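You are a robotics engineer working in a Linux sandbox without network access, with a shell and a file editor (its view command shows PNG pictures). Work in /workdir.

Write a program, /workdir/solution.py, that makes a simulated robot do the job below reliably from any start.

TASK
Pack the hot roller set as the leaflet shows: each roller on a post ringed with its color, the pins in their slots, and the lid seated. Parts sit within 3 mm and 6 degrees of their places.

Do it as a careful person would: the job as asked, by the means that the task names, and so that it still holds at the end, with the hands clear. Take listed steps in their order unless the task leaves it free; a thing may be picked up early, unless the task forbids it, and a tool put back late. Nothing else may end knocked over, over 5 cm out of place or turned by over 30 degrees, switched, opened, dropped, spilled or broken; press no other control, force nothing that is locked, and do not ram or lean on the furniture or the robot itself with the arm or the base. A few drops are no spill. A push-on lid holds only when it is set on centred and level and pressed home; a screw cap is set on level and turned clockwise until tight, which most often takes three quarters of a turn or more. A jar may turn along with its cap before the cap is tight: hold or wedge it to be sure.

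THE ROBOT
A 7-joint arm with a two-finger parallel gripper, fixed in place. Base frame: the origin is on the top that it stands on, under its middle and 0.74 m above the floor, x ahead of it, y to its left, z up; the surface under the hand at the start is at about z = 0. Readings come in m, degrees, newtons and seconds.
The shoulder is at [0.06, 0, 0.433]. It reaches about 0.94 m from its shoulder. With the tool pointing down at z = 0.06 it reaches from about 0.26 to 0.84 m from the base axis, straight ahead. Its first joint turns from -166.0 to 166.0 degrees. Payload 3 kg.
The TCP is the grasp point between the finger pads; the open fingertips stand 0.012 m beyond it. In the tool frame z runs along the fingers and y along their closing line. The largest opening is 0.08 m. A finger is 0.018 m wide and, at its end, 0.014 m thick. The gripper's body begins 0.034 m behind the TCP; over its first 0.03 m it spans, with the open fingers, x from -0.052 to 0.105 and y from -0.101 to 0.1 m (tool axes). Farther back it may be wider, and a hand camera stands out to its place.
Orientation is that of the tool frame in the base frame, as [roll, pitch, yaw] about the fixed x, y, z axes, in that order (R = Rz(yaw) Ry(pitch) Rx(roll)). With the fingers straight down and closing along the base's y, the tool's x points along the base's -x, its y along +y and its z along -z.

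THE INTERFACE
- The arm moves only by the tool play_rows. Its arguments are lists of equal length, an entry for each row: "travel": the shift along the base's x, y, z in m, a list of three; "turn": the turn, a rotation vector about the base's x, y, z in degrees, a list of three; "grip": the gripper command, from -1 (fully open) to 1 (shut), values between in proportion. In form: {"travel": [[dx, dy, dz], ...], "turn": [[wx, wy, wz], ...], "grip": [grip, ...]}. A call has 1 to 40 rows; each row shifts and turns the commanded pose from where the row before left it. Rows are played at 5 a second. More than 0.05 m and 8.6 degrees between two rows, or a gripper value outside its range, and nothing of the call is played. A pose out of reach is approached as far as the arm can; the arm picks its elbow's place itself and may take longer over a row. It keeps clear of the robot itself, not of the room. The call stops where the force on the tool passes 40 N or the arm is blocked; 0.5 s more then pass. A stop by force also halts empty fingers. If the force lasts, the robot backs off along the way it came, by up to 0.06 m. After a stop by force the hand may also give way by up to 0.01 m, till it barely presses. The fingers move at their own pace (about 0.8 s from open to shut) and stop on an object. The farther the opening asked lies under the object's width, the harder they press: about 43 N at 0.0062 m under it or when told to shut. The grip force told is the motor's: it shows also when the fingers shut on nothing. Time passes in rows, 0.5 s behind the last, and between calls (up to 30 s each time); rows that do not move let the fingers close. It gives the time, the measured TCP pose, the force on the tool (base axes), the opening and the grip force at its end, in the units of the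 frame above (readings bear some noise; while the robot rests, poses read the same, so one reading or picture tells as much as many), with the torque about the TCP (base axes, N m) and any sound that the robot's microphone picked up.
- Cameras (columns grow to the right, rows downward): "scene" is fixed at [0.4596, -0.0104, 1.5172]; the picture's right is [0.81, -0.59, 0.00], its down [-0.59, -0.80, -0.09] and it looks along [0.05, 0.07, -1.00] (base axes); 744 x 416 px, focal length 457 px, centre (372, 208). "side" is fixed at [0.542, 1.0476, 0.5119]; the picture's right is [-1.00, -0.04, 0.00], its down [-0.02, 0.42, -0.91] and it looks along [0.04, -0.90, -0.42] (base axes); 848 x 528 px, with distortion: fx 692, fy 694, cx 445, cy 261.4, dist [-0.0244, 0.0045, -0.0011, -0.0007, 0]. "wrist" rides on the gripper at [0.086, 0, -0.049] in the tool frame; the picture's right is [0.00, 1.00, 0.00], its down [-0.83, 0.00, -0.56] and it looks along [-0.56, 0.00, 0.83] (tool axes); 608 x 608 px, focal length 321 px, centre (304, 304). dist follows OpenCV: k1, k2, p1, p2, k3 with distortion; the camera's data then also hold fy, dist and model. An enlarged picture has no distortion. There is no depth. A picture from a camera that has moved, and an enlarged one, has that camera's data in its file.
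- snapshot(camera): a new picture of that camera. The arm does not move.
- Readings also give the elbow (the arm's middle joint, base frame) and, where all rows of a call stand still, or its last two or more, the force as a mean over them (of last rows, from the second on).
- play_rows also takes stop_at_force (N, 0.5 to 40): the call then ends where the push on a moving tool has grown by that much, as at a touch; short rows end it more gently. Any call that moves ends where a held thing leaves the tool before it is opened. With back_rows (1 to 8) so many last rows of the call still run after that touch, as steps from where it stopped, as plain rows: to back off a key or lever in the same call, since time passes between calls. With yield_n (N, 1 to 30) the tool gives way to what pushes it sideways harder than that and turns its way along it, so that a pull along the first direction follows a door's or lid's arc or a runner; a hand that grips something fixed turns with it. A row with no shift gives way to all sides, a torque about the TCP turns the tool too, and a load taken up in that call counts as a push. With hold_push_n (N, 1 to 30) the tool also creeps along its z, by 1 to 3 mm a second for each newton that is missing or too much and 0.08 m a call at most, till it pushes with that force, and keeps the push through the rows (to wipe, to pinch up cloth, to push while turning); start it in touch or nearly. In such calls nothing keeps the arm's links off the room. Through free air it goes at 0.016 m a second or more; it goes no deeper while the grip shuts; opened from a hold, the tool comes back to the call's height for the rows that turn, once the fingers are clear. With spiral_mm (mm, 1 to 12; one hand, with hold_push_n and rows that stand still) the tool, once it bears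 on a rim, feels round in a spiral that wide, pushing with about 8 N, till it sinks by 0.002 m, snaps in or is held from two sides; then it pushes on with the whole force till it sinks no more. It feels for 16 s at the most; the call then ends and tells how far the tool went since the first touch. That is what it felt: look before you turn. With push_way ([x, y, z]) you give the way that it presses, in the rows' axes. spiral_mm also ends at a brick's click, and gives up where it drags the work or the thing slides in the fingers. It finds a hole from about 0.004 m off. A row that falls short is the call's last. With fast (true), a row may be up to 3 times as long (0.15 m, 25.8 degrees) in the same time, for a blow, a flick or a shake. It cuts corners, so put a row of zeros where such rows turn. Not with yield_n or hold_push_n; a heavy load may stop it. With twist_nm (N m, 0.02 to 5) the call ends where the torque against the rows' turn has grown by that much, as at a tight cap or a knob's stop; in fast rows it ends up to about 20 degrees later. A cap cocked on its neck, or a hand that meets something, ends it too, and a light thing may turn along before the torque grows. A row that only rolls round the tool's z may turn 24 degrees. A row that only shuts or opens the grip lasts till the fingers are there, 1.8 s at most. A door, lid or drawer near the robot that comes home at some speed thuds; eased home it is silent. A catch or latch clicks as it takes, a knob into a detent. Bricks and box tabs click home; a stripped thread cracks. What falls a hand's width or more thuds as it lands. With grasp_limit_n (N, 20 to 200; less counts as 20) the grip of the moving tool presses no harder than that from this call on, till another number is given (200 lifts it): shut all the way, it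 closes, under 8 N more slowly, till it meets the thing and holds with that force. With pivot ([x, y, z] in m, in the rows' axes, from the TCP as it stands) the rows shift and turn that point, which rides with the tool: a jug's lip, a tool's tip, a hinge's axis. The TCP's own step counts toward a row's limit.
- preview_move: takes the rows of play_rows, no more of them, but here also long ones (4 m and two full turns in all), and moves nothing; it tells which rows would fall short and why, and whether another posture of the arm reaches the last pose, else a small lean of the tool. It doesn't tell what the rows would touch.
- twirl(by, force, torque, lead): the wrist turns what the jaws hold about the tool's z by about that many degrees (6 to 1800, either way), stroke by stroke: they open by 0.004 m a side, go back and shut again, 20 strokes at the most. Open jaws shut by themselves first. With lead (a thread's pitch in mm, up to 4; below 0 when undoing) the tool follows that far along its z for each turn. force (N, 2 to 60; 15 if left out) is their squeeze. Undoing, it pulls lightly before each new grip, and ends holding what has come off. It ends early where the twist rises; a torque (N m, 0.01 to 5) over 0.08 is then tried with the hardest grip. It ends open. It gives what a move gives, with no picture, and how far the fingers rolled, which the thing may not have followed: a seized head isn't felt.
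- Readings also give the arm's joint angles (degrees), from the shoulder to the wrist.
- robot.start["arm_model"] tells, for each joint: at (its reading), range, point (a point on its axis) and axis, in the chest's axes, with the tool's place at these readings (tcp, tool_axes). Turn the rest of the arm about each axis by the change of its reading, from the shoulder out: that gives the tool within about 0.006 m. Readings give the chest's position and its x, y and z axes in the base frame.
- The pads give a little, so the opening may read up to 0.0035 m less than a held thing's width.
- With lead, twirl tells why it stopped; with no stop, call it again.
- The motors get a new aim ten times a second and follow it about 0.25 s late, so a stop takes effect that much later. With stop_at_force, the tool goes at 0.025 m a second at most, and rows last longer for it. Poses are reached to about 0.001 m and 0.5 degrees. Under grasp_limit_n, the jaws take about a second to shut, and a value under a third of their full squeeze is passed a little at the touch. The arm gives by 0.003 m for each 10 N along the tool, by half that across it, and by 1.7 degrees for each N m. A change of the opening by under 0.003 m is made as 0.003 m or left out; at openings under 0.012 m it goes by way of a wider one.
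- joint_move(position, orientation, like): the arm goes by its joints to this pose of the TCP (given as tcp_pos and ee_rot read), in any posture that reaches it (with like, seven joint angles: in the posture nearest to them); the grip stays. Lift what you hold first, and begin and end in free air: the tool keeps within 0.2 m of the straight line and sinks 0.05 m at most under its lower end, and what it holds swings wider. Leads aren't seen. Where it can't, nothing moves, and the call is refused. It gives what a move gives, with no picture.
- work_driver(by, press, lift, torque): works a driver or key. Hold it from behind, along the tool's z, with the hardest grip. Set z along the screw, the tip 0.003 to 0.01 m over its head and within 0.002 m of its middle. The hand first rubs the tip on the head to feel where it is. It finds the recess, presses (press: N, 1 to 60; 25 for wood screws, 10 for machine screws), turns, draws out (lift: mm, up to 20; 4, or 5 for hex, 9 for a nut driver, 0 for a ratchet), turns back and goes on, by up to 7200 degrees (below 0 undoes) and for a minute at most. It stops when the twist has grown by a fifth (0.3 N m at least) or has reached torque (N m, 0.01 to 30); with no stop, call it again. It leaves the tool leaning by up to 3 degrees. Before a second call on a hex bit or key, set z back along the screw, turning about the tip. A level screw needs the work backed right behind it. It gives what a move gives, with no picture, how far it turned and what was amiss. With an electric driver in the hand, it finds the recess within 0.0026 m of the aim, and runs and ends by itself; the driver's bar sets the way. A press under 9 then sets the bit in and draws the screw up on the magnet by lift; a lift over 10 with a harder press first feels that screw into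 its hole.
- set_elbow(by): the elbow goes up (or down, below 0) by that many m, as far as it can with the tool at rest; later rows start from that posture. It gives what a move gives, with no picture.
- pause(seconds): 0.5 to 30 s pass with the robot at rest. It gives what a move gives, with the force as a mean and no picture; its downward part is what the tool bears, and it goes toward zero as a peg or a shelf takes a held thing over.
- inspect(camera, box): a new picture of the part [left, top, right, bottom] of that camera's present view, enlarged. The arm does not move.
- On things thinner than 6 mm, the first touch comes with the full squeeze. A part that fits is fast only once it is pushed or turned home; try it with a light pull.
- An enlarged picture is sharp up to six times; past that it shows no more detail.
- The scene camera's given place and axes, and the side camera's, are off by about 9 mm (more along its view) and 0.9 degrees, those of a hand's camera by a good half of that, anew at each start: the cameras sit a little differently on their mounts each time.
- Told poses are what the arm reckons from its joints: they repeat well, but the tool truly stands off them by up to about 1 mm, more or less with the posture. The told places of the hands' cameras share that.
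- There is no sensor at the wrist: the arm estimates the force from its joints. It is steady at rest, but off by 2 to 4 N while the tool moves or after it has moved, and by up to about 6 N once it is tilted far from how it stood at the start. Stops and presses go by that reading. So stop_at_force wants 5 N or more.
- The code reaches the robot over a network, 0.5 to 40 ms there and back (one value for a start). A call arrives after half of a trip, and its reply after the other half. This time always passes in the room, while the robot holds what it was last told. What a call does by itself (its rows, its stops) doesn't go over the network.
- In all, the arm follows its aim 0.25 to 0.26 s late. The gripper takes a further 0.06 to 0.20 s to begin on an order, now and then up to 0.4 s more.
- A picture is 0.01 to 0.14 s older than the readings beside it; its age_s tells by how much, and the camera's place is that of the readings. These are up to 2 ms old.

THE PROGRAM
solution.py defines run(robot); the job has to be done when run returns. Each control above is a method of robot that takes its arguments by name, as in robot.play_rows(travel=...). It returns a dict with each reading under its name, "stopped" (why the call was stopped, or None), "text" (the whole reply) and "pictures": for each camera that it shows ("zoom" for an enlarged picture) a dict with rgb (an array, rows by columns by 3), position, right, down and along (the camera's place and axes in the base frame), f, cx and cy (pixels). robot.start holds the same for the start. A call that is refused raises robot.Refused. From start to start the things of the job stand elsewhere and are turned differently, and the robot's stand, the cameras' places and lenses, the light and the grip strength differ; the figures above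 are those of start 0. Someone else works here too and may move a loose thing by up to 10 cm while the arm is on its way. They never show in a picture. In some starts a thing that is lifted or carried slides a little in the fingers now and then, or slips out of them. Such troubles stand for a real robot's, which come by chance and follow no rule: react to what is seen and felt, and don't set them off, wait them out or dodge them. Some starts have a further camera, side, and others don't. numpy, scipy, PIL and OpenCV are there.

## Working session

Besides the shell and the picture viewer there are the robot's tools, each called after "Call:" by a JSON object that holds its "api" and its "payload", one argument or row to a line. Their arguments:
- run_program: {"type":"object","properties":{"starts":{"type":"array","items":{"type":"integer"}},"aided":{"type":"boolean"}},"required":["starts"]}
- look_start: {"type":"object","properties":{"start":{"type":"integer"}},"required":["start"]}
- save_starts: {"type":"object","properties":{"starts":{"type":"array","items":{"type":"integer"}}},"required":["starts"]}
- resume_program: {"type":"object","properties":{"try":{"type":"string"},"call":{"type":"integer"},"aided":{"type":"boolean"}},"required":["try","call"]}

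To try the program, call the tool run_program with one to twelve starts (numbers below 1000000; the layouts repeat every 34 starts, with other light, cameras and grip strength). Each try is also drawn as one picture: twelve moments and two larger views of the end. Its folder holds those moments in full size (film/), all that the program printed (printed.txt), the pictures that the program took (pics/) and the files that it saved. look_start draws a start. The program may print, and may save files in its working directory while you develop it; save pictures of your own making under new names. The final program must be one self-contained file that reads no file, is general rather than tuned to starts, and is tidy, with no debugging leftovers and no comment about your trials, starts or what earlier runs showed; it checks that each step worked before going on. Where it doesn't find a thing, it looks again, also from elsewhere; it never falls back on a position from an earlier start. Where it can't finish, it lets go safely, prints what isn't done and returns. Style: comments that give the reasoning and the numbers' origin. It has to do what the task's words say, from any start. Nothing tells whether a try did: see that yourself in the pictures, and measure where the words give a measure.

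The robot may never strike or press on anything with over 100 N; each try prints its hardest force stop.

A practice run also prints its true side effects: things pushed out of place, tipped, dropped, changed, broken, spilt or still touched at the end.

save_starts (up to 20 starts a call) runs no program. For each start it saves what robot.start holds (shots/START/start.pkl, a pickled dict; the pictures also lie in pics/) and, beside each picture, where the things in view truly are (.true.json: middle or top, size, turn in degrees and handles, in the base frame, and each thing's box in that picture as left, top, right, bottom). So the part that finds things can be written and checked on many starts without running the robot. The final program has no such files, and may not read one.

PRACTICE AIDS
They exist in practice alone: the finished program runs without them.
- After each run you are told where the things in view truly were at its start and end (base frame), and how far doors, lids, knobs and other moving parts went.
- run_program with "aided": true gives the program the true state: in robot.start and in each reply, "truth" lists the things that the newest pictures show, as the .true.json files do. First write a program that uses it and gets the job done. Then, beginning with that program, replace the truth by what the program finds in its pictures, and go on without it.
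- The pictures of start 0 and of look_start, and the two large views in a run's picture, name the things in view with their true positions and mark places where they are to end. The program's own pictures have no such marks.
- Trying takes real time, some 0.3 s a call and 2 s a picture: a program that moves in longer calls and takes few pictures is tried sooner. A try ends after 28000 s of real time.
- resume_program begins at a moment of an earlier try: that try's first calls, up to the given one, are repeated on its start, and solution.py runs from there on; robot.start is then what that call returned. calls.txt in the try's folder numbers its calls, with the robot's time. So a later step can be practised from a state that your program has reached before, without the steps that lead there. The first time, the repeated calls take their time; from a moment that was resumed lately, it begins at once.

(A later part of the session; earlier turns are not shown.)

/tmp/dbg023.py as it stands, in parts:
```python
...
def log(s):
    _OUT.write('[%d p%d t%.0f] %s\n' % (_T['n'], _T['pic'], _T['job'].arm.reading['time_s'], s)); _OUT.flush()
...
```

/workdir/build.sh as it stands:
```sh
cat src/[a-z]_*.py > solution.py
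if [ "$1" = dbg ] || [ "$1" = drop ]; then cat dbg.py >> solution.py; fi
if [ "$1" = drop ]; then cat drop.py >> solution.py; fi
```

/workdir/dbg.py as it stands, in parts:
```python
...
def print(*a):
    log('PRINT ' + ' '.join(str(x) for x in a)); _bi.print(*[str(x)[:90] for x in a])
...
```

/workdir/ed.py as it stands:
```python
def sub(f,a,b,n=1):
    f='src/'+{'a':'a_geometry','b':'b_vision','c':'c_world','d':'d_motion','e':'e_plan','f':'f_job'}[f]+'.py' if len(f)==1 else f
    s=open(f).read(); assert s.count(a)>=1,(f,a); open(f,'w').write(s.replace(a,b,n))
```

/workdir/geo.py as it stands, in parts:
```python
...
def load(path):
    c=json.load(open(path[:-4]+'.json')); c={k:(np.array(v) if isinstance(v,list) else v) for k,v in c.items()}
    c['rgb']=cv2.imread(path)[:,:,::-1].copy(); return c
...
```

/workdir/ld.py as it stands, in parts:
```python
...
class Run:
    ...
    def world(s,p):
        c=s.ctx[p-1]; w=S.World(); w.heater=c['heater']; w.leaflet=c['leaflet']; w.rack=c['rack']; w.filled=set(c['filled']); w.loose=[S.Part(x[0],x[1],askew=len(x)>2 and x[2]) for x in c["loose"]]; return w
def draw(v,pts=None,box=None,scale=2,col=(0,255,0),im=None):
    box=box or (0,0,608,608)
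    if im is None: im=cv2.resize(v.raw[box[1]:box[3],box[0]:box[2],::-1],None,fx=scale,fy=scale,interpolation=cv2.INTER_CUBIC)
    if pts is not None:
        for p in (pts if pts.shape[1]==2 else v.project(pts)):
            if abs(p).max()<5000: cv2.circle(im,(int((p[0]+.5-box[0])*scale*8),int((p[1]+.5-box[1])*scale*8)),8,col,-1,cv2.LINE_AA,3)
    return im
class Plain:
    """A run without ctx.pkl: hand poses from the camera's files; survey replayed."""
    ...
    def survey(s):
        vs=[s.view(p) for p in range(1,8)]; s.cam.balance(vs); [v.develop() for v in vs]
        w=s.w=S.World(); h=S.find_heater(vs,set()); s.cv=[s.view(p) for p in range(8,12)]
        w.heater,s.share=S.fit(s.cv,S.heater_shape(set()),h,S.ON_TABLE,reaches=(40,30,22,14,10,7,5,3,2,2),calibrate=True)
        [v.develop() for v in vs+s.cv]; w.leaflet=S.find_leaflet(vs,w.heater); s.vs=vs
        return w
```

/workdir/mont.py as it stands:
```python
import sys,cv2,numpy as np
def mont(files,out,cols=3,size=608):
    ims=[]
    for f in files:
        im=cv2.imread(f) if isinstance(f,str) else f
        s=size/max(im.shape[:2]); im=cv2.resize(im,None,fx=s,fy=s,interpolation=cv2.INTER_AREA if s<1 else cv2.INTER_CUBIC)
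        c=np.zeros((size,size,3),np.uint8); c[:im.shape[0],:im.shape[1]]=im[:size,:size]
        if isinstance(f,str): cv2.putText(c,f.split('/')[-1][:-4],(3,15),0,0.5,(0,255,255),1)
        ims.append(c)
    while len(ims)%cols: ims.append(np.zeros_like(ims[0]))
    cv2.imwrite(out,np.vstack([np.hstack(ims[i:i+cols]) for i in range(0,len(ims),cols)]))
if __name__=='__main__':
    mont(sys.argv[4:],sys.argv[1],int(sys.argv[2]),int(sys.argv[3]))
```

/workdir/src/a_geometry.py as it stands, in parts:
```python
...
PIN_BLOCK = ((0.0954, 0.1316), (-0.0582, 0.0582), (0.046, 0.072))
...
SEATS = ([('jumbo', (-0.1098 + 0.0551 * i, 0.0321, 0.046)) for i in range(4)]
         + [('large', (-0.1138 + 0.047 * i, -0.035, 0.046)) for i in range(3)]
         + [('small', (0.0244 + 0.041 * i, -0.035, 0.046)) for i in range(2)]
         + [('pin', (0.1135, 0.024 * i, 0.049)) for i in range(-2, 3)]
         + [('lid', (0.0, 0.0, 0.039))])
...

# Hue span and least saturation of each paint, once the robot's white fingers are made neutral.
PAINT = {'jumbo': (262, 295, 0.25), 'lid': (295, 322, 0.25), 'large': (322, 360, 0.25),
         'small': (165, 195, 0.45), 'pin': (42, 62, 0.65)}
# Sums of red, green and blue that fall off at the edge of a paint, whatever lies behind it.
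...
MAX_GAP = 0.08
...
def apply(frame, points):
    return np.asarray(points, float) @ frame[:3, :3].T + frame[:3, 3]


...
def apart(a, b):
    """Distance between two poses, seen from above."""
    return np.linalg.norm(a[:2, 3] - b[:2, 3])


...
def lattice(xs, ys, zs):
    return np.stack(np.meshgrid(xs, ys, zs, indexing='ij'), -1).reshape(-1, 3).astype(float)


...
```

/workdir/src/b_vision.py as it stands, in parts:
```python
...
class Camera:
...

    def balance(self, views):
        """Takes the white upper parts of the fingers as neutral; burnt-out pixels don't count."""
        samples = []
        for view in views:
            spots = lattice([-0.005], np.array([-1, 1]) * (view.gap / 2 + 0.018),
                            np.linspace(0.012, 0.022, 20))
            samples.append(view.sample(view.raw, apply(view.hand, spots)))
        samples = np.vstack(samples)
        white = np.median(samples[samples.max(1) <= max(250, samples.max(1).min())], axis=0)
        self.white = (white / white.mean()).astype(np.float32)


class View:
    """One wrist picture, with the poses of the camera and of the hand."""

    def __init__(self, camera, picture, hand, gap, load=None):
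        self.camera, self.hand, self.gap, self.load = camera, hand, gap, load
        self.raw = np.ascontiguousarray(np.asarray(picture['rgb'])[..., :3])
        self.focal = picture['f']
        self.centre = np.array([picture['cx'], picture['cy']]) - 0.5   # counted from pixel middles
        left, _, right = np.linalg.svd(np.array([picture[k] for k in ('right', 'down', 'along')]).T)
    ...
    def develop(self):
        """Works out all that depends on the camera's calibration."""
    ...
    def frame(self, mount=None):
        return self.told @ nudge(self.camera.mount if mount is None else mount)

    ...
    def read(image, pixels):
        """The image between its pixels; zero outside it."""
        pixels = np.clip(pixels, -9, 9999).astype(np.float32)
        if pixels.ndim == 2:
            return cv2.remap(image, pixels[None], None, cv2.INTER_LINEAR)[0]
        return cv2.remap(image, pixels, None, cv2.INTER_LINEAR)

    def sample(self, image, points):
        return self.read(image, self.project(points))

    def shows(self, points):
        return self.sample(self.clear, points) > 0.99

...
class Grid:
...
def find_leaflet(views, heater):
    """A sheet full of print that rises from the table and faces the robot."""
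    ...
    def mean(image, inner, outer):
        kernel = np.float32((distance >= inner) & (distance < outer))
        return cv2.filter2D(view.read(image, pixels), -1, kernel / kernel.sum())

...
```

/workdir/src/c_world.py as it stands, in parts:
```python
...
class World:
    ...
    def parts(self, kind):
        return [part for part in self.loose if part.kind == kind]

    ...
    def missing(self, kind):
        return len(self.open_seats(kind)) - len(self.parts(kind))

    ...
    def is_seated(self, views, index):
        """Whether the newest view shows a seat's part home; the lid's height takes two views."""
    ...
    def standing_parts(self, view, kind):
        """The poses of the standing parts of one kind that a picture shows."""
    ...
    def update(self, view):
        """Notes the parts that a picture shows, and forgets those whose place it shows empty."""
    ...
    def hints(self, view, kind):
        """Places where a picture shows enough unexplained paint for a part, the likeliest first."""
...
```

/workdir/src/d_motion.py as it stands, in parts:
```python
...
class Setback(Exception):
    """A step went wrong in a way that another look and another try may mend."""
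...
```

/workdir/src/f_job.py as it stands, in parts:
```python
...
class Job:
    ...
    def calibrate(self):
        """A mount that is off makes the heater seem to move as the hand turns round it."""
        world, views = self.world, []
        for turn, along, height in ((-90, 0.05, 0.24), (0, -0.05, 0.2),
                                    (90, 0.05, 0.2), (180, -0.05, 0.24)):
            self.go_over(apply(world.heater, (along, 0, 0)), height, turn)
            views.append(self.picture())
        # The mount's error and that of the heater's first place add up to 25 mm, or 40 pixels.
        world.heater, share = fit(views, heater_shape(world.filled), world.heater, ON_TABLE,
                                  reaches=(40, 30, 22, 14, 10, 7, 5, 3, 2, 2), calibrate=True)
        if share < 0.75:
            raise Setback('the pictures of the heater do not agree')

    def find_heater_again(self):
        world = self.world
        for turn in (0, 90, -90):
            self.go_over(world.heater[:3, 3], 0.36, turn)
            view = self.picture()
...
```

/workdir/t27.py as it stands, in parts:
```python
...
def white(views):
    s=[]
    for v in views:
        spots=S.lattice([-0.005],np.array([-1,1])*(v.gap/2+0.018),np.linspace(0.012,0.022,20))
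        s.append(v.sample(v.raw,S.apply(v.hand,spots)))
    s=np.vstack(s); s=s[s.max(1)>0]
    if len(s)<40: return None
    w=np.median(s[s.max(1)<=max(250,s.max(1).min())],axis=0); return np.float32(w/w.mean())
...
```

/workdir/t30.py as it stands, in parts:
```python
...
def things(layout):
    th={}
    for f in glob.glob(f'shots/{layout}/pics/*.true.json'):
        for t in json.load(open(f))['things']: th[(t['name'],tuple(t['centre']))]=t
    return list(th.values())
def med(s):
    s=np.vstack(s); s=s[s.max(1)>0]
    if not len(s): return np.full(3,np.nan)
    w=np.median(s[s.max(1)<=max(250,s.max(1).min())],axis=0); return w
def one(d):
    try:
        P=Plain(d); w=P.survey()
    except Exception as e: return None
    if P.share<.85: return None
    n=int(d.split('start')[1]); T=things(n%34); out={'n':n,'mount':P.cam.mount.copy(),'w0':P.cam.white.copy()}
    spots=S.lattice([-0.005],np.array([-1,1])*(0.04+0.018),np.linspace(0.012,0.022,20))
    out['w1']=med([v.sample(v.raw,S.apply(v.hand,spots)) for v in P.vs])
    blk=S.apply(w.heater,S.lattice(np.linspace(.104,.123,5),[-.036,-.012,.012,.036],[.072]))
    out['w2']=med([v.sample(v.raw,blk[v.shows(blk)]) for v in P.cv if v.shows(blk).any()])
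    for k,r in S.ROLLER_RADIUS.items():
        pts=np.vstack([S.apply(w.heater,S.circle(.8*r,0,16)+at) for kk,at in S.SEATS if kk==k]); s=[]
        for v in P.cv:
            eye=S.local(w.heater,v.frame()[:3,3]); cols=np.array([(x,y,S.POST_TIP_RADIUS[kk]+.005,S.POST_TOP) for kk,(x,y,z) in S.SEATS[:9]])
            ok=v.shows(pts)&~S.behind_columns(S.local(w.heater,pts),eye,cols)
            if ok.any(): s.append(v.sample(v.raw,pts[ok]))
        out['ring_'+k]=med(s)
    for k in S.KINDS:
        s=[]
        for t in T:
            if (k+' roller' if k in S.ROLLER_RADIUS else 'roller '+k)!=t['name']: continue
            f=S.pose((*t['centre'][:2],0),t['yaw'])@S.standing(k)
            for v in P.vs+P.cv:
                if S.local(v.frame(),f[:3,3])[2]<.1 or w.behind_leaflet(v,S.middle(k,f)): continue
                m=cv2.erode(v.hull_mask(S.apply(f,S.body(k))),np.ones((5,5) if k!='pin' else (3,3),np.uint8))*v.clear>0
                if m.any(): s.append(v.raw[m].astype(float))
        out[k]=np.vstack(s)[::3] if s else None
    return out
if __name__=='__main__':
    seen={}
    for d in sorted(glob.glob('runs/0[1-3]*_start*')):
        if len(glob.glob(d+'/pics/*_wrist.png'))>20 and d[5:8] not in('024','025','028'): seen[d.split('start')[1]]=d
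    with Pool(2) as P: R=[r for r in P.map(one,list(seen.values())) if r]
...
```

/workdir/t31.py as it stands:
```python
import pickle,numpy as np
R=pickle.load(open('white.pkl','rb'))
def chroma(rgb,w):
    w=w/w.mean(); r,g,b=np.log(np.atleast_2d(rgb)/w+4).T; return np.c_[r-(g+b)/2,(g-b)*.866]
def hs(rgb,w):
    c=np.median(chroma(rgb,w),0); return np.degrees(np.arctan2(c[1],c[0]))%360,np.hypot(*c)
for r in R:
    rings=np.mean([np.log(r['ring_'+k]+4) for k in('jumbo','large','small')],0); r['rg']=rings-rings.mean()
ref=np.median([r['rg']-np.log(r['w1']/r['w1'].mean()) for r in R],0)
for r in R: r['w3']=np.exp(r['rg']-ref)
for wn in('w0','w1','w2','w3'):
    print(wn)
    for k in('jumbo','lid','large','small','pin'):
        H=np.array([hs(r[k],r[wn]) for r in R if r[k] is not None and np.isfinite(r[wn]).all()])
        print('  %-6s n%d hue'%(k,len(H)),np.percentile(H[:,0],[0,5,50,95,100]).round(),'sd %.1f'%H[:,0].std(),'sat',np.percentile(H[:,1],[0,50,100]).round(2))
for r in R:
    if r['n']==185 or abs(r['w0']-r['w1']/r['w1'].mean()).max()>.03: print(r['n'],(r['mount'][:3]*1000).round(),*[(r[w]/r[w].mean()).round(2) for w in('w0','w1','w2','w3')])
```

```bash
cd /workdir && python3 - <<'E'
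from ed import sub
sub('b','''            spots = lattice([-0.005], np.array([-1, 1]) * (view.gap / 2 + 0.018),
                            np.linspace(0.012, 0.022, 20))
            samples.append(view.sample(view.raw, apply(view.hand, spots)))
        samples = np.vstack(samples)
''','''            across = np.outer((-1, 1), view.gap / 2 + np.linspace(0.002, 0.016, 6)).ravel()
            spots = lattice([-0.005], across, np.linspace(0.016, 0.028, 8))
            samples.append(view.sample(view.raw, apply(view.hand, spots)))
        samples = np.vstack(samples)
        samples = samples[samples.any(1)]    # the others lie outside the picture
''')
sub('b','''        self.white = (white / white.mean()).astype(np.float32)
''','''        self.white = (white / white.mean()).astype(np.float32)
        for view in views:
            view.develop()
''')
sub('f','''        self.camera.balance(views)
        for view in views:
            view.develop()
        world.heater''','''        self.camera.balance(views)
        world.heater''')
sub('f','''        self.calibrate()
        for view in views:
            view.develop()
''','''        self.calibrate()
        self.camera.balance(views)           # only now is it sure where the fingers show
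''')
E
sh build.sh && python3 - <<'E'
s=open('/workdir/t30.py').read()
s=s.replace("""    out['w1']=med([v.sample(v.raw,S.apply(v.hand,spots)) for v in P.vs])""","""    P.cam.balance(P.vs); out['w1']=P.cam.white.copy()""")
open('/workdir/t30.py','w').write(s)
s=open('/workdir/t31.py').read().replace("for wn in('w0','w1','w2','w3')","for wn in('w0','w1')").replace("for w in('w0','w1','w2','w3')","for w in('w0','w1','w2')")
open('/workdir/t31.py','w').write(s)
E
OMP_NUM_THREADS=1 OPENBLAS_NUM_THREADS=1 timeout 570 python3 t30.py && python3 t31.py; cat > t32.py <<'E'
from ld import *
ims=[]
for d in('027_start143','022_start121','037_start185','022_start130'):
    P=Plain(d); P.survey(); v=P.view(3); m=P.cam.mount.copy()
    across=np.outer((-1,1),v.gap/2+np.linspace(0.002,0.016,6)).ravel(); pts=S.apply(v.hand,S.lattice([-0.005],across,np.linspace(0.016,0.028,8)))
    im=draw(v,pts,box=(0,400,608,608),scale=1.2); P.cam.mount=np.zeros(6); ims.append(draw(v,pts,box=(0,400,608,608),scale=1.2,col=(0,0,255),im=im))
cv2.imwrite('pics/wb.png',np.vstack([np.hstack(ims[k:k+2]) for k in (0,2)]))
E
python3 t32.py
```

```text
80 79
w0
  jumbo  n79 hue [273. 277. 281. 284. 285.] sd 2.3 sat [0.49 0.53 0.62]
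  lid    n79 hue [290. 295. 301. 305. 307.] sd 3.2 sat [0.4  0.46 0.5 ]
  large  n79 hue [321. 324. 329. 333. 335.] sd 2.7 sat [0.43 0.48 0.52]
  small  n79 hue [179. 180. 181. 182. 184.] sd 0.9 sat [0.85 0.95 1.02]
  pin    n79 hue [48. 49. 51. 53. 55.] sd 1.2 sat [0.66 0.97 1.24]
w1
  jumbo  n79 hue [275. 277. 281. 284. 285.] sd 2.1 sat [0.49 0.53 0.61]
  lid    n79 hue [287. 295. 301. 304. 305.] sd 3.1 sat [0.39 0.46 0.5 ]
  large  n79 hue [322. 325. 329. 332. 333.] sd 2.3 sat [0.43 0.48 0.52]
  small  n79 hue [179. 180. 181. 182. 184.] sd 0.8 sat [0.84 0.95 1.03]
  pin    n79 hue [49. 49. 51. 53. 55.] sd 1.2 sat [0.65 0.96 1.23]
38 [6. 2. 4.] [1.09 0.99 0.92] [1.06 1.   0.94] [1.06 1.01 0.93]
60 [5. 2. 6.] [0.98 1.01 1.02] [0.94 1.   1.05] [0.97 1.   1.04]
70 [ 2. -3. -7.] [1.02 0.99 0.99] [1.06 0.98 0.96] [1.04 0.99 0.97]
105 [ -2.  -6. -10.] [1.04 1.01 0.95] [1.09 1.01 0.9 ] [1.05 1.01 0.94]
130 [  0.  -0. -14.] [0.96 1.01 1.04] [0.99 1.01 1.  ] [0.97 1.01 1.02]
165 [ -1.  -4. -13.] [1.07 0.99 0.94] [1.12 0.98 0.9 ] [1.09 0.99 0.92]
183 [-5.  2.  1.] [0.99 1.   1.02] [1.02 1.02 0.97] [1.01 1.   1.  ]
185 [-8. -6.  5.] [0.97 1.01 1.02] [0.98 1.02 1.  ] [0.99 1.01 1.  ]
189 [ 2. -6. -7.] [1.02 1.   0.98] [1.08 1.   0.93] [1.05 1.   0.95]
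```

View /workdir/pics/wb.png

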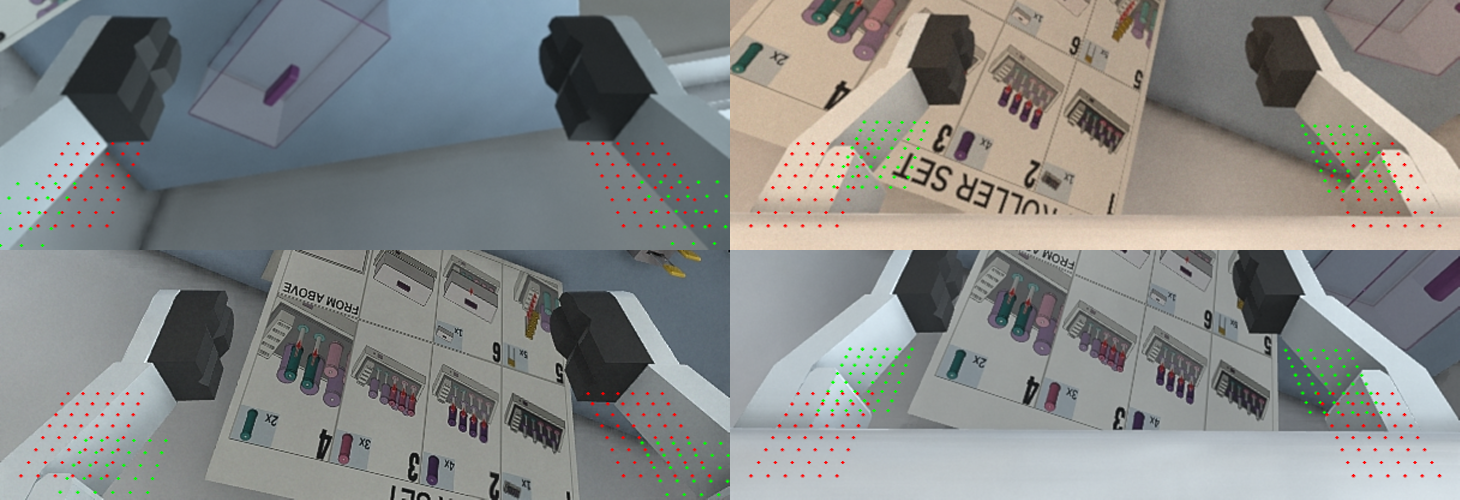

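```bash
cd /workdir && cat > t33.py <<'E'
import pickle,numpy as np
R=pickle.load(open('white.pkl','rb'))
def px(rgb,w):
    w=w/w.mean(); r,g,b=np.log(np.atleast_2d(rgb)/w+4).T; c=np.c_[r-(g+b)/2,(g-b)*.866]; return np.degrees(np.arctan2(c[:,1],c[:,0]))%360,np.hypot(*c.T)
for k in('jumbo','lid','large','small','pin'):
    Q=[];Sa=[]
    for r in R:
        h,s=px(r[k],r['w2']); ok=s>(.25 if k in('jumbo','lid','large') else .45); Q.append(np.percentile(h[ok],[10,50,90])); Sa.append(np.percentile(s,[25,50]))
    Q=np.array(Q); print(k,'p10 min/med',Q[:,0].min().round(),np.median(Q[:,0]).round(),'median',Q[:,1].min().round(),np.median(Q[:,1]).round(),Q[:,1].max().round(),'p90 med/max',np.median(Q[:,2]).round(),Q[:,2].max().round(),'sat',np.min(Sa,0).round(2),np.median(Sa,0).round(2))
for k in('jumbo','large','small'):
    H=np.array([px(r['ring_'+k],r['w2'])[0][0] for r in R]); print('ring',k,np.isnan(H).sum(),np.nanpercentile(H,[0,50,100]).round())
D=np.array([np.median(px(r['lid'],r['w2'])[0])-px(r['ring_jumbo'],r['w2'])[0][0] for r in R]); print('lid - jumbo ring',np.nanpercentile(D,[0,5,50,95,100]).round(),np.nanstd(D))
print('block brightness',np.percentile([r['w2'].max() for r in R],[0,50,90,100]))
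print(sorted((round(float(np.median(px(r['lid'],r['w2'])[0]))),r['n']) for r in R)[:6],sorted((round(float(np.median(px(r['pin'],r['w2'])[1])),2),r['n']) for r in R)[:6])
E
python3 t33.py
```

```text
jumbo p10 min/med 271.0 276.0 median 277.0 280.0 284.0 p90 med/max 283.0 289.0 sat [0.41 0.5 ] [0.49 0.54]
lid p10 min/med 289.0 297.0 median 293.0 299.0 308.0 p90 med/max 302.0 309.0 sat [0.35 0.39] [0.44 0.46]
large p10 min/med 300.0 324.0 median 323.0 328.0 334.0 p90 med/max 331.0 335.0 sat [0.38 0.43] [0.44 0.48]
small p10 min/med 179.0 180.0 median 180.0 181.0 183.0 p90 med/max 183.0 187.0 sat [0.51 0.87] [0.83 0.95]
pin p10 min/med 47.0 49.0 median 49.0 51.0 53.0 p90 med/max 53.0 54.0 sat [0.33 0.67] [0.65 0.95]
ring jumbo 0 [277. 281. 287.]
ring large 0 [326. 330. 336.]
ring small 0 [179. 181. 182.]
lid - jumbo ring [12. 15. 19. 21. 22.] 1.8456989318653416
block brightness [150.  202.  229.2 245. ]
[(293, 105), (296, 173), (296, 180), (296, 185), (297, 39), (297, 122)] [(0.67, 168), (0.7, 123), (0.71, 130), (0.74, 191), (0.76, 189), (0.79, 170)]
```

```bash
cd /workdir && python3 - <<'E'
import re
from ed import sub
s=open('src/b_vision.py').read()
a=s.index('    def balance(self, views):'); b=s.index('class View:')
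s=s[:a]+'''    def balance(self, views, spots):
        """Takes some points in each view as white; burnt-out pixels don't count."""
        samples = np.vstack([view.sample(view.raw, points) for view, points in zip(views, spots)
                             if len(points)])
        white = np.median(samples[samples.max(1) <= max(250, samples.max(1).min())], axis=0)
        self.white = (white / white.mean()).astype(np.float32)


'''+s[b:]
open('src/b_vision.py','w').write(s)
sub('f','''        self.camera.balance(views)
        world.heater''','''        # The white fingers give a first balance, a rough one while the mount's error is unknown.
        fingers = lattice([-0.005], np.array([-1, 1]) * (MAX_GAP / 2 + 0.018),
                          np.linspace(0.012, 0.022, 20))
        self.camera.balance(views, [apply(view.hand, fingers) for view in views])
        for view in views:
            view.develop()
        world.heater''')
sub('f','''        self.camera.balance(views)           # only now is it sure where the fingers show
''','''        for view in views:
            view.develop()
''')
sub('f','''            raise Setback('the pictures of the heater do not agree')
''','''            raise Setback('the pictures of the heater do not agree')
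        # The pin block, between its slots, is a white that lies in the same light as the parts.
        block = apply(world.heater, lattice(np.linspace(0.104, 0.123, 5),
                                            np.linspace(-0.036, 0.036, 4), [PIN_BLOCK[2][1]]))
        self.camera.balance(views, [block[view.shows(block)] for view in views])
''')
sub('a','''# Hue span and least saturation of each paint, once the robot's white fingers are made neutral.
PAINT = {'jumbo': (262, 295, 0.25), 'lid': (295, 322, 0.25), 'large': (322, 360, 0.25),''','''# Hue span and least saturation of each paint, once the heater's white is made neutral. The three
# neighbouring hues lie at 280, 300 and 328 degrees.
PAINT = {'jumbo': (258, 290, 0.25), 'lid': (290, 316, 0.25), 'large': (316, 360, 0.25),''')
s=open('ld.py').read()
s=s.replace("s.cam.balance(vs); [v.develop() for v in vs]\n        w=s.w","s.cam.balance(vs,[S.apply(v.hand,FING) for v in vs]); [v.develop() for v in vs]\n        w=s.w")
s=s.replace("        [v.develop() for v in vs+s.cv]","        s.w0=s.cam.white.copy(); blk=S.apply(w.heater,BLK); s.cam.balance(s.cv,[blk[v.shows(blk)] for v in s.cv])\n        [v.develop() for v in vs+s.cv]")
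s+="FING=S.lattice([-0.005],np.array([-1,1])*0.058,np.linspace(0.012,0.022,20)); BLK=S.lattice(np.linspace(.104,.123,5),np.linspace(-.036,.036,4),[.072])\n"
open('ld.py','w').write(s)
E
sh build.sh
cat > t34.py <<'E'
from ld import *
import os,json,sys
from t30 import things
from multiprocessing import Pool
cv2.setNumThreads(1)
NEW=dict(S.PAINT); OLD=dict(NEW,jumbo=(262,295,.25),lid=(295,322,.25),large=(322,360,.25))
def one(d):
    S.PAINT.update(NEW)
    try: P=Plain(d); w=P.survey()
    except Exception as e: return d,repr(e)
    n=int(d.split('start')[1]); T=things(n%34); res=[]; new=P.cam.white
    for paint,white in((OLD,P.w0),(NEW,new)):
        S.PAINT.update(paint); P.cam.white=white; [v.develop() for v in P.vs]
        W=S.World(); W.heater=w.heater; W.leaflet=S.find_leaflet(P.vs,w.heater)
        if W.leaflet is None: res.append('noleaf'); continue
        for v in P.vs: W.update(v)
        false=[p.kind for p in W.loose if min([np.linalg.norm(p.frame[:2,3]-t['centre'][:2]) for t in T if p.kind in t['name']],default=9)>.015]
        res.append(({k:W.missing(k) for k in S.KINDS if W.missing(k)},false,W.leaflet))
    return d,P.share,res
if __name__=='__main__':
    seen={}
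    for d in sorted(glob.glob('runs/0[1-3]*_start*')):
        if len(glob.glob(d+'/pics/*_wrist.png'))>20 and d[5:8] not in('024','025','028'): seen[d.split('start')[1]]=d
    with Pool(2) as P: R=P.map(one,list(seen.values()))
    print(len(R),'share min',min(r[1] for r in R if len(r)>2)); tot=np.zeros(2)
    for r in R:
        if len(r)==2 or 'noleaf' in [x for x in r[2] if isinstance(x,str)]: print(r[:2]); continue
        o,n=r[2]; tot+=[sum(o[0].values()),sum(n[0].values())]
        if o[:2]!=n[:2] or n[1] or S.apart(o[2],n[2])>.004 or r[1]<.9: print(r[0][5:],o[:2],n[:2],'leaf %.0f'%(1000*S.apart(o[2],n[2])))
    print('missing old/new',tot)
E
OMP_NUM_THREADS=1 OPENBLAS_NUM_THREADS=1 timeout 570 python3 t34.py
```

```text
80 share min 0.47058823529411764
011_start38 ({'pin': 2}, []) ({}, []) leaf 0
010_start66 ({}, []) ({'pin': 1}, []) leaf 0
020_start45 ({'jumbo': 4, 'large': 3, 'small': 2, 'pin': 1, 'lid': 1}, ['pin', 'pin', 'pin', 'pin']) ({'jumbo': 4, 'large': 3, 'small': 2, 'pin': 1, 'lid': 1}, ['pin', 'pin', 'pin', 'pin']) leaf 0
022_start102 ({'pin': 3}, []) ({'pin': 5}, []) leaf 0
023_start103 ({}, []) ({'pin': 1}, []) leaf 0
023_start117 ({}, []) ({'pin': 1}, []) leaf 0
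023_start119 ({}, []) ({'pin': 1}, []) leaf 0
026_start154 ({}, []) ({'pin': 1}, []) leaf 0
026_start163 ({}, []) ({'pin': 1}, []) leaf 0
029_start171 ({}, []) ({'pin': 2}, []) leaf 0
029_start174 ({'pin': 1, 'lid': 1}, []) ({'pin': 1}, []) leaf 0
029_start175 ({'pin': 1}, []) ({'pin': 2}, []) leaf 0
029_start178 ({}, []) ({'pin': 1}, []) leaf 0
037_start185 ({'large': 2, 'pin': 5, 'lid': 1}, []) ({'pin': 3}, []) leaf 0
037_start186 ({'small': 1}, []) ({'large': 1, 'small': 1}, []) leaf 0
037_start188 ({'pin': 3, 'lid': 1}, []) ({'pin': 1}, []) leaf 0
037_start192 ({'pin': 3}, []) ({'pin': 5}, []) leaf 0
037_start193 ({'jumbo': 2}, []) ({}, []) leaf 0
missing old/new [119. 121.]
```

```bash
cd /workdir && python3 - <<'E'
from ed import sub
sub('a',"'pin': (42, 62, 0.65)}","'pin': (43, 63, 0.61)}")
s=open('t34.py').read().replace("large=(322,360,.25))","large=(322,360,.25),pin=(42,62,.65))"); open('t34.py','w').write(s)
E
sh build.sh; OMP_NUM_THREADS=1 OPENBLAS_NUM_THREADS=1 timeout 570 python3 t34.py | grep -v start45
```

```text
80 share min 0.47058823529411764
010_start52 ({'pin': 2}, []) ({'pin': 1}, []) leaf 0
022_start102 ({'pin': 3}, []) ({'pin': 5}, []) leaf 0
026_start140 ({}, []) ({'pin': 1}, []) leaf 0
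027_start168 ({'pin': 5}, []) ({'pin': 1}, []) leaf 0
029_start171 ({}, []) ({'pin': 1}, []) leaf 0
029_start174 ({'pin': 1, 'lid': 1}, []) ({'pin': 1}, []) leaf 0
029_start175 ({'pin': 1}, []) ({}, []) leaf 0
037_start185 ({'large': 2, 'pin': 5, 'lid': 1}, []) ({'pin': 1}, []) leaf 0
037_start186 ({'small': 1}, []) ({'large': 1, 'small': 1}, []) leaf 0
037_start188 ({'pin': 3, 'lid': 1}, []) ({}, []) leaf 0
037_start193 ({'jumbo': 2}, []) ({}, []) leaf 0
missing old/new [119. 104.]
```

```bash
cd /workdir && cat > t35.py <<'E'
# close views of dbg runs: parts found, false parts, seats seen, hints: old against new colours
from ld import *
from t34 import NEW,OLD
from multiprocessing import Pool
def one(d):
    S.PAINT.update(NEW); P=Plain(d); P.survey(); R=Run(d); out=[]
    for paint,white in((OLD,R.ctx[-1]['white']),(NEW,P.cam.white)):
        S.PAINT.update(paint); good=false=seat=hint=0; err=[]
        for p in range(13,len(R.ctx)+1):
            v,c=R.view(p); v.camera.white=white; v.develop(); w=R.world(p)
            if c['held'] is not None or c['kind'] is None: continue
            k=c['kind']; T=[t for t in c['truth'] if k in t['name']]
            for f in w.standing_parts(v,k):
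                e=min([np.linalg.norm(f[:2,3]-t['centre'][:2]) for t in T],default=9)
                if e<.012: good+=1; err.append(e)
                else: false+=1
            seat+=sum(w.is_seated([v],i) for i in w.filled if S.SEATS[i][0]==k!='lid')
            hint+=len(w.hints(v,k))
        out.append((good,false,seat,hint,round(1000*np.mean(err),2)))
    return d,out
if __name__=='__main__':
    with Pool(2) as P: R=P.map(one,sorted(glob.glob('runs/023_*'))+['runs/022_start105','runs/022_start102','runs/022_start121','runs/030_start179'])
    for r in R: print(r[0][5:],*r[1])
    print(np.sum([r[1] for r in R],0))
E
OMP_NUM_THREADS=1 OPENBLAS_NUM_THREADS=1 timeout 570 python3 t35.py | sed 's/np.float64//g'
```

```text
023_start103 (30, 0, np.int64(35), 2, (1.73)) (30, 0, np.int64(36), 2, (1.73))
023_start104 (28, 0, np.int64(36), 2, (1.31)) (28, 0, np.int64(36), 2, (1.31))
023_start108 (32, 0, np.int64(41), 2, (1.56)) (32, 0, np.int64(41), 2, (1.59))
023_start113 (46, 0, np.int64(41), 8, (1.94)) (46, 0, np.int64(41), 8, (1.95))
023_start114 (35, 0, np.int64(40), 4, (1.23)) (35, 0, np.int64(40), 4, (1.24))
023_start115 (38, 0, np.int64(41), 2, (1.22)) (38, 0, np.int64(41), 2, (1.22))
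023_start117 (30, 0, np.int64(36), 4, (1.58)) (30, 0, np.int64(36), 4, (1.58))
023_start119 (35, 0, np.int64(39), 5, (1.19)) (35, 0, np.int64(39), 5, (1.18))
023_start122 (33, 0, np.int64(36), 2, (1.32)) (33, 0, np.int64(37), 2, (1.32))
023_start123 (34, 0, np.int64(37), 2, (1.23)) (34, 0, np.int64(37), 3, (1.23))
023_start128 (57, 0, np.int64(42), 8, (2.33)) (57, 0, np.int64(42), 8, (2.24))
023_start130 (35, 0, np.int64(43), 2, (1.99)) (35, 0, np.int64(43), 2, (2.0))
022_start105 (43, 0, np.int64(45), 2, (1.46)) (43, 0, np.int64(45), 2, (1.46))
022_start102 (31, 0, np.int64(38), 1, (1.16)) (31, 0, np.int64(39), 1, (1.17))
022_start121 (30, 0, np.int64(40), 2, (1.41)) (31, 0, np.int64(44), 2, (1.41))
030_start179 (31, 0, np.int64(41), 2, (1.27)) (31, 0, np.int64(41), 2, (1.3))
[[568.     0.   631.    50.    23.93]
 [569.     0.   638.    51.    23.93]]
```

```bash
cd /workdir && sh build.sh && python3 -c "import solution" && awk 'length>100' solution.py | wc -l && cp solution.py good_038.py && diff good_037.py solution.py
```

```text
0
56,58c56,59
< # Hue span and least saturation of each paint, once the robot's white fingers are made neutral.
< PAINT = {'jumbo': (262, 295, 0.25), 'lid': (295, 322, 0.25), 'large': (322, 360, 0.25),
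<          'small': (165, 195, 0.45), 'pin': (42, 62, 0.65)}
---
> # Hue span and least saturation of each paint, once the heater's white is made neutral. The three
> # neighbouring hues lie at 280, 300 and 328 degrees.
> PAINT = {'jumbo': (258, 290, 0.25), 'lid': (290, 316, 0.25), 'large': (316, 360, 0.25),
>          'small': (165, 195, 0.45), 'pin': (43, 63, 0.61)}
222,229c223,226
<     def balance(self, views):
<         """Takes the white upper parts of the fingers as neutral; burnt-out pixels don't count."""
<         samples = []
<         for view in views:
<             spots = lattice([-0.005], np.array([-1, 1]) * (view.gap / 2 + 0.018),
<                             np.linspace(0.012, 0.022, 20))
<             samples.append(view.sample(view.raw, apply(view.hand, spots)))
<         samples = np.vstack(samples)
---
>     def balance(self, views, spots):
>         """Takes some points in each view as white; burnt-out pixels don't count."""
>         samples = np.vstack([view.sample(view.raw, points) for view, points in zip(views, spots)
>                              if len(points)])
1641c1638,1641
<         self.camera.balance(views)
---
>         # The white fingers give a first balance, a rough one while the mount's error is unknown.
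>         fingers = lattice([-0.005], np.array([-1, 1]) * (MAX_GAP / 2 + 0.018),
>                           np.linspace(0.012, 0.022, 20))
>         self.camera.balance(views, [apply(view.hand, fingers) for view in views])
1672a1673,1676
>         # The pin block, between its slots, is a white that lies in the same light as the parts.
>         block = apply(world.heater, lattice(np.linspace(0.104, 0.123, 5),
>                                             np.linspace(-0.036, 0.036, 4), [PIN_BLOCK[2][1]]))
>         self.camera.balance(views, [block[view.shows(block)] for view in views])
```

Call:
{"api": "run_program", "payload": {
  "starts": [180,185]
}}

```text
start 180: the program ran to its end; ended at 546 s after 403 calls; force stops 0; side effects: none; picture: runs/038_start180/film.png
truly, at the start (base frame, m): roller heater middle [0.217, 0.521, 0.046], turned 179.0 degrees; jumbo roller middle [0.198, 0.195, 0.031], turned 4.0 degrees; jumbo roller middle [0.313, 0.148, 0.031], turned 95.0 degrees; jumbo roller middle [0.301, 0.278, 0.031], turned -108.0 degrees; jumbo roller middle [0.225, -0.031, 0.031], turned 67.0 degrees; large roller middle [0.056, 0.356, 0.031], turned 13.0 degrees; large roller middle [0.292, 0.207, 0.031], turned 62.0 degrees; large roller middle [0.355, 0.07, 0.031], turned 101.0 degrees; small roller middle [0.385, 0.351, 0.031], turned 87.0 degrees; small roller middle [0.427, -0.025, 0.031], turned -154.0 degrees; roller pin middle [0.11, 0.668, 0.035], turned -82.0 degrees; roller pin middle [0.14, 0.672, 0.035], turned -82.0 degrees; roller pin middle [0.169, 0.676, 0.035], turned -82.0 degrees; roller pin middle [0.196, 0.68, 0.035], turned -82.0 degrees; roller pin middle [0.226, 0.684, 0.035], turned -82.0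 degrees; roller lid middle [0.221, 0.836, 0.051], turned -3.0 degrees
truly, at the end (base frame, m): roller heater middle [0.216, 0.521, 0.046], turned 179.0 degrees; jumbo roller middle [0.161, 0.49, 0.077], turned 77.0 degrees; jumbo roller middle [0.326, 0.488, 0.077], turned 79.0 degrees; jumbo roller middle [0.216, 0.489, 0.077], turned -49.0 degrees; jumbo roller middle [0.271, 0.487, 0.077], turned -9.0 degrees; large roller middle [0.33, 0.555, 0.077], turned -47.0 degrees; large roller middle [0.283, 0.555, 0.077], turned 61.0 degrees; large roller middle [0.236, 0.556, 0.077], turned 102.0 degrees; small roller middle [0.151, 0.557, 0.077], turned 176.0 degrees; small roller middle [0.193, 0.557, 0.077], turned -19.0 degrees; roller pin middle [0.104, 0.57, 0.08], turned 0.0 degrees; roller pin middle [0.103, 0.475, 0.08], turned -1.0 degrees; roller pin middle [0.103, 0.499, 0.08], turned -1.0 degrees; roller pin middle [0.103, 0.523, 0.08], turned -1.0 degrees; roller pin middle [0.104, 0.545, 0.08], turned -1.0 degrees; roller lid middle [0.216, 0.521, 0.09], turned -1.0 degrees
Done: all rollers and pins are packed and the lid is seated.

start 185: the program ran to its end; ended at 491 s after 364 calls; force stops 0; side effects: none; picture: runs/038_start185/film.png
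truly, at the start (base frame, m): roller heater middle [0.344, 0.378, 0.046], turned -85.0 degrees; jumbo roller middle [0.322, -0.138, 0.031], turned 23.0 degrees; jumbo roller middle [0.095, 0.252, 0.031], turned -66.0 degrees; jumbo roller middle [0.486, 0.049, 0.031], turned 56.0 degrees; jumbo roller middle [0.252, -0.004, 0.031], turned 102.0 degrees; large roller middle [0.408, 0.006, 0.031], turned 139.0 degrees; large roller middle [0.398, 0.136, 0.031], turned -133.0 degrees; large roller middle [0.203, 0.187, 0.031], turned -114.0 degrees; small roller middle [0.248, 0.099, 0.031], turned 165.0 degrees; small roller middle [0.327, 0.031, 0.031], turned -115.0 degrees; roller pin middle [0.276, 0.633, 0.035], turned -77.0 degrees; roller pin middle [0.305, 0.64, 0.035], turned -77.0 degrees; roller pin middle [0.334, 0.646, 0.035], turned -77.0 degrees; roller pin middle [0.361, 0.652, 0.035], turned -77.0 degrees; roller pin middle [0.39, 0.659, 0.035], turned -77.0 degrees; roller lid middle [0.206, 0.836, 0.051], turned 152.0 degrees
truly, at the end (base frame, m): roller heater middle [0.344, 0.378, 0.046], turned -85.0 degrees; jumbo roller middle [0.377, 0.38, 0.077], turned 104.0 degrees; jumbo roller middle [0.367, 0.491, 0.077], turned -76.0 degrees; jumbo roller middle [0.372, 0.435, 0.077], turned 106.0 degrees; jumbo roller middle [0.38, 0.325, 0.077], turned 167.0 degrees; large roller middle [0.308, 0.394, 0.077], turned -126.0 degrees; large roller middle [0.3, 0.488, 0.077], turned -53.0 degrees; large roller middle [0.304, 0.442, 0.077], turned -20.0 degrees; small roller middle [0.311, 0.351, 0.077], turned -160.0 degrees; small roller middle [0.315, 0.31, 0.077], turned -81.0 degrees; roller pin middle [0.403, 0.27, 0.08], turned -85.0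 degrees; roller pin middle [0.376, 0.268, 0.08], turned -85.0 degrees; roller pin middle [0.355, 0.265, 0.08], turned -85.0 degrees; roller pin middle [0.331, 0.263, 0.08], turned -85.0 degrees; roller pin middle [0.306, 0.261, 0.08], turned -85.0 degrees; roller lid middle [0.344, 0.377, 0.09], turned 94.0 degrees
Done: all rollers and pins are packed and the lid is seated.
```

```bash
cd /workdir && cmp solution.py good_038.py && echo same && ls -d runs/03[89]* runs/04* 2>/dev/null
```

```text
same
runs/038_start180
runs/038_start185
```

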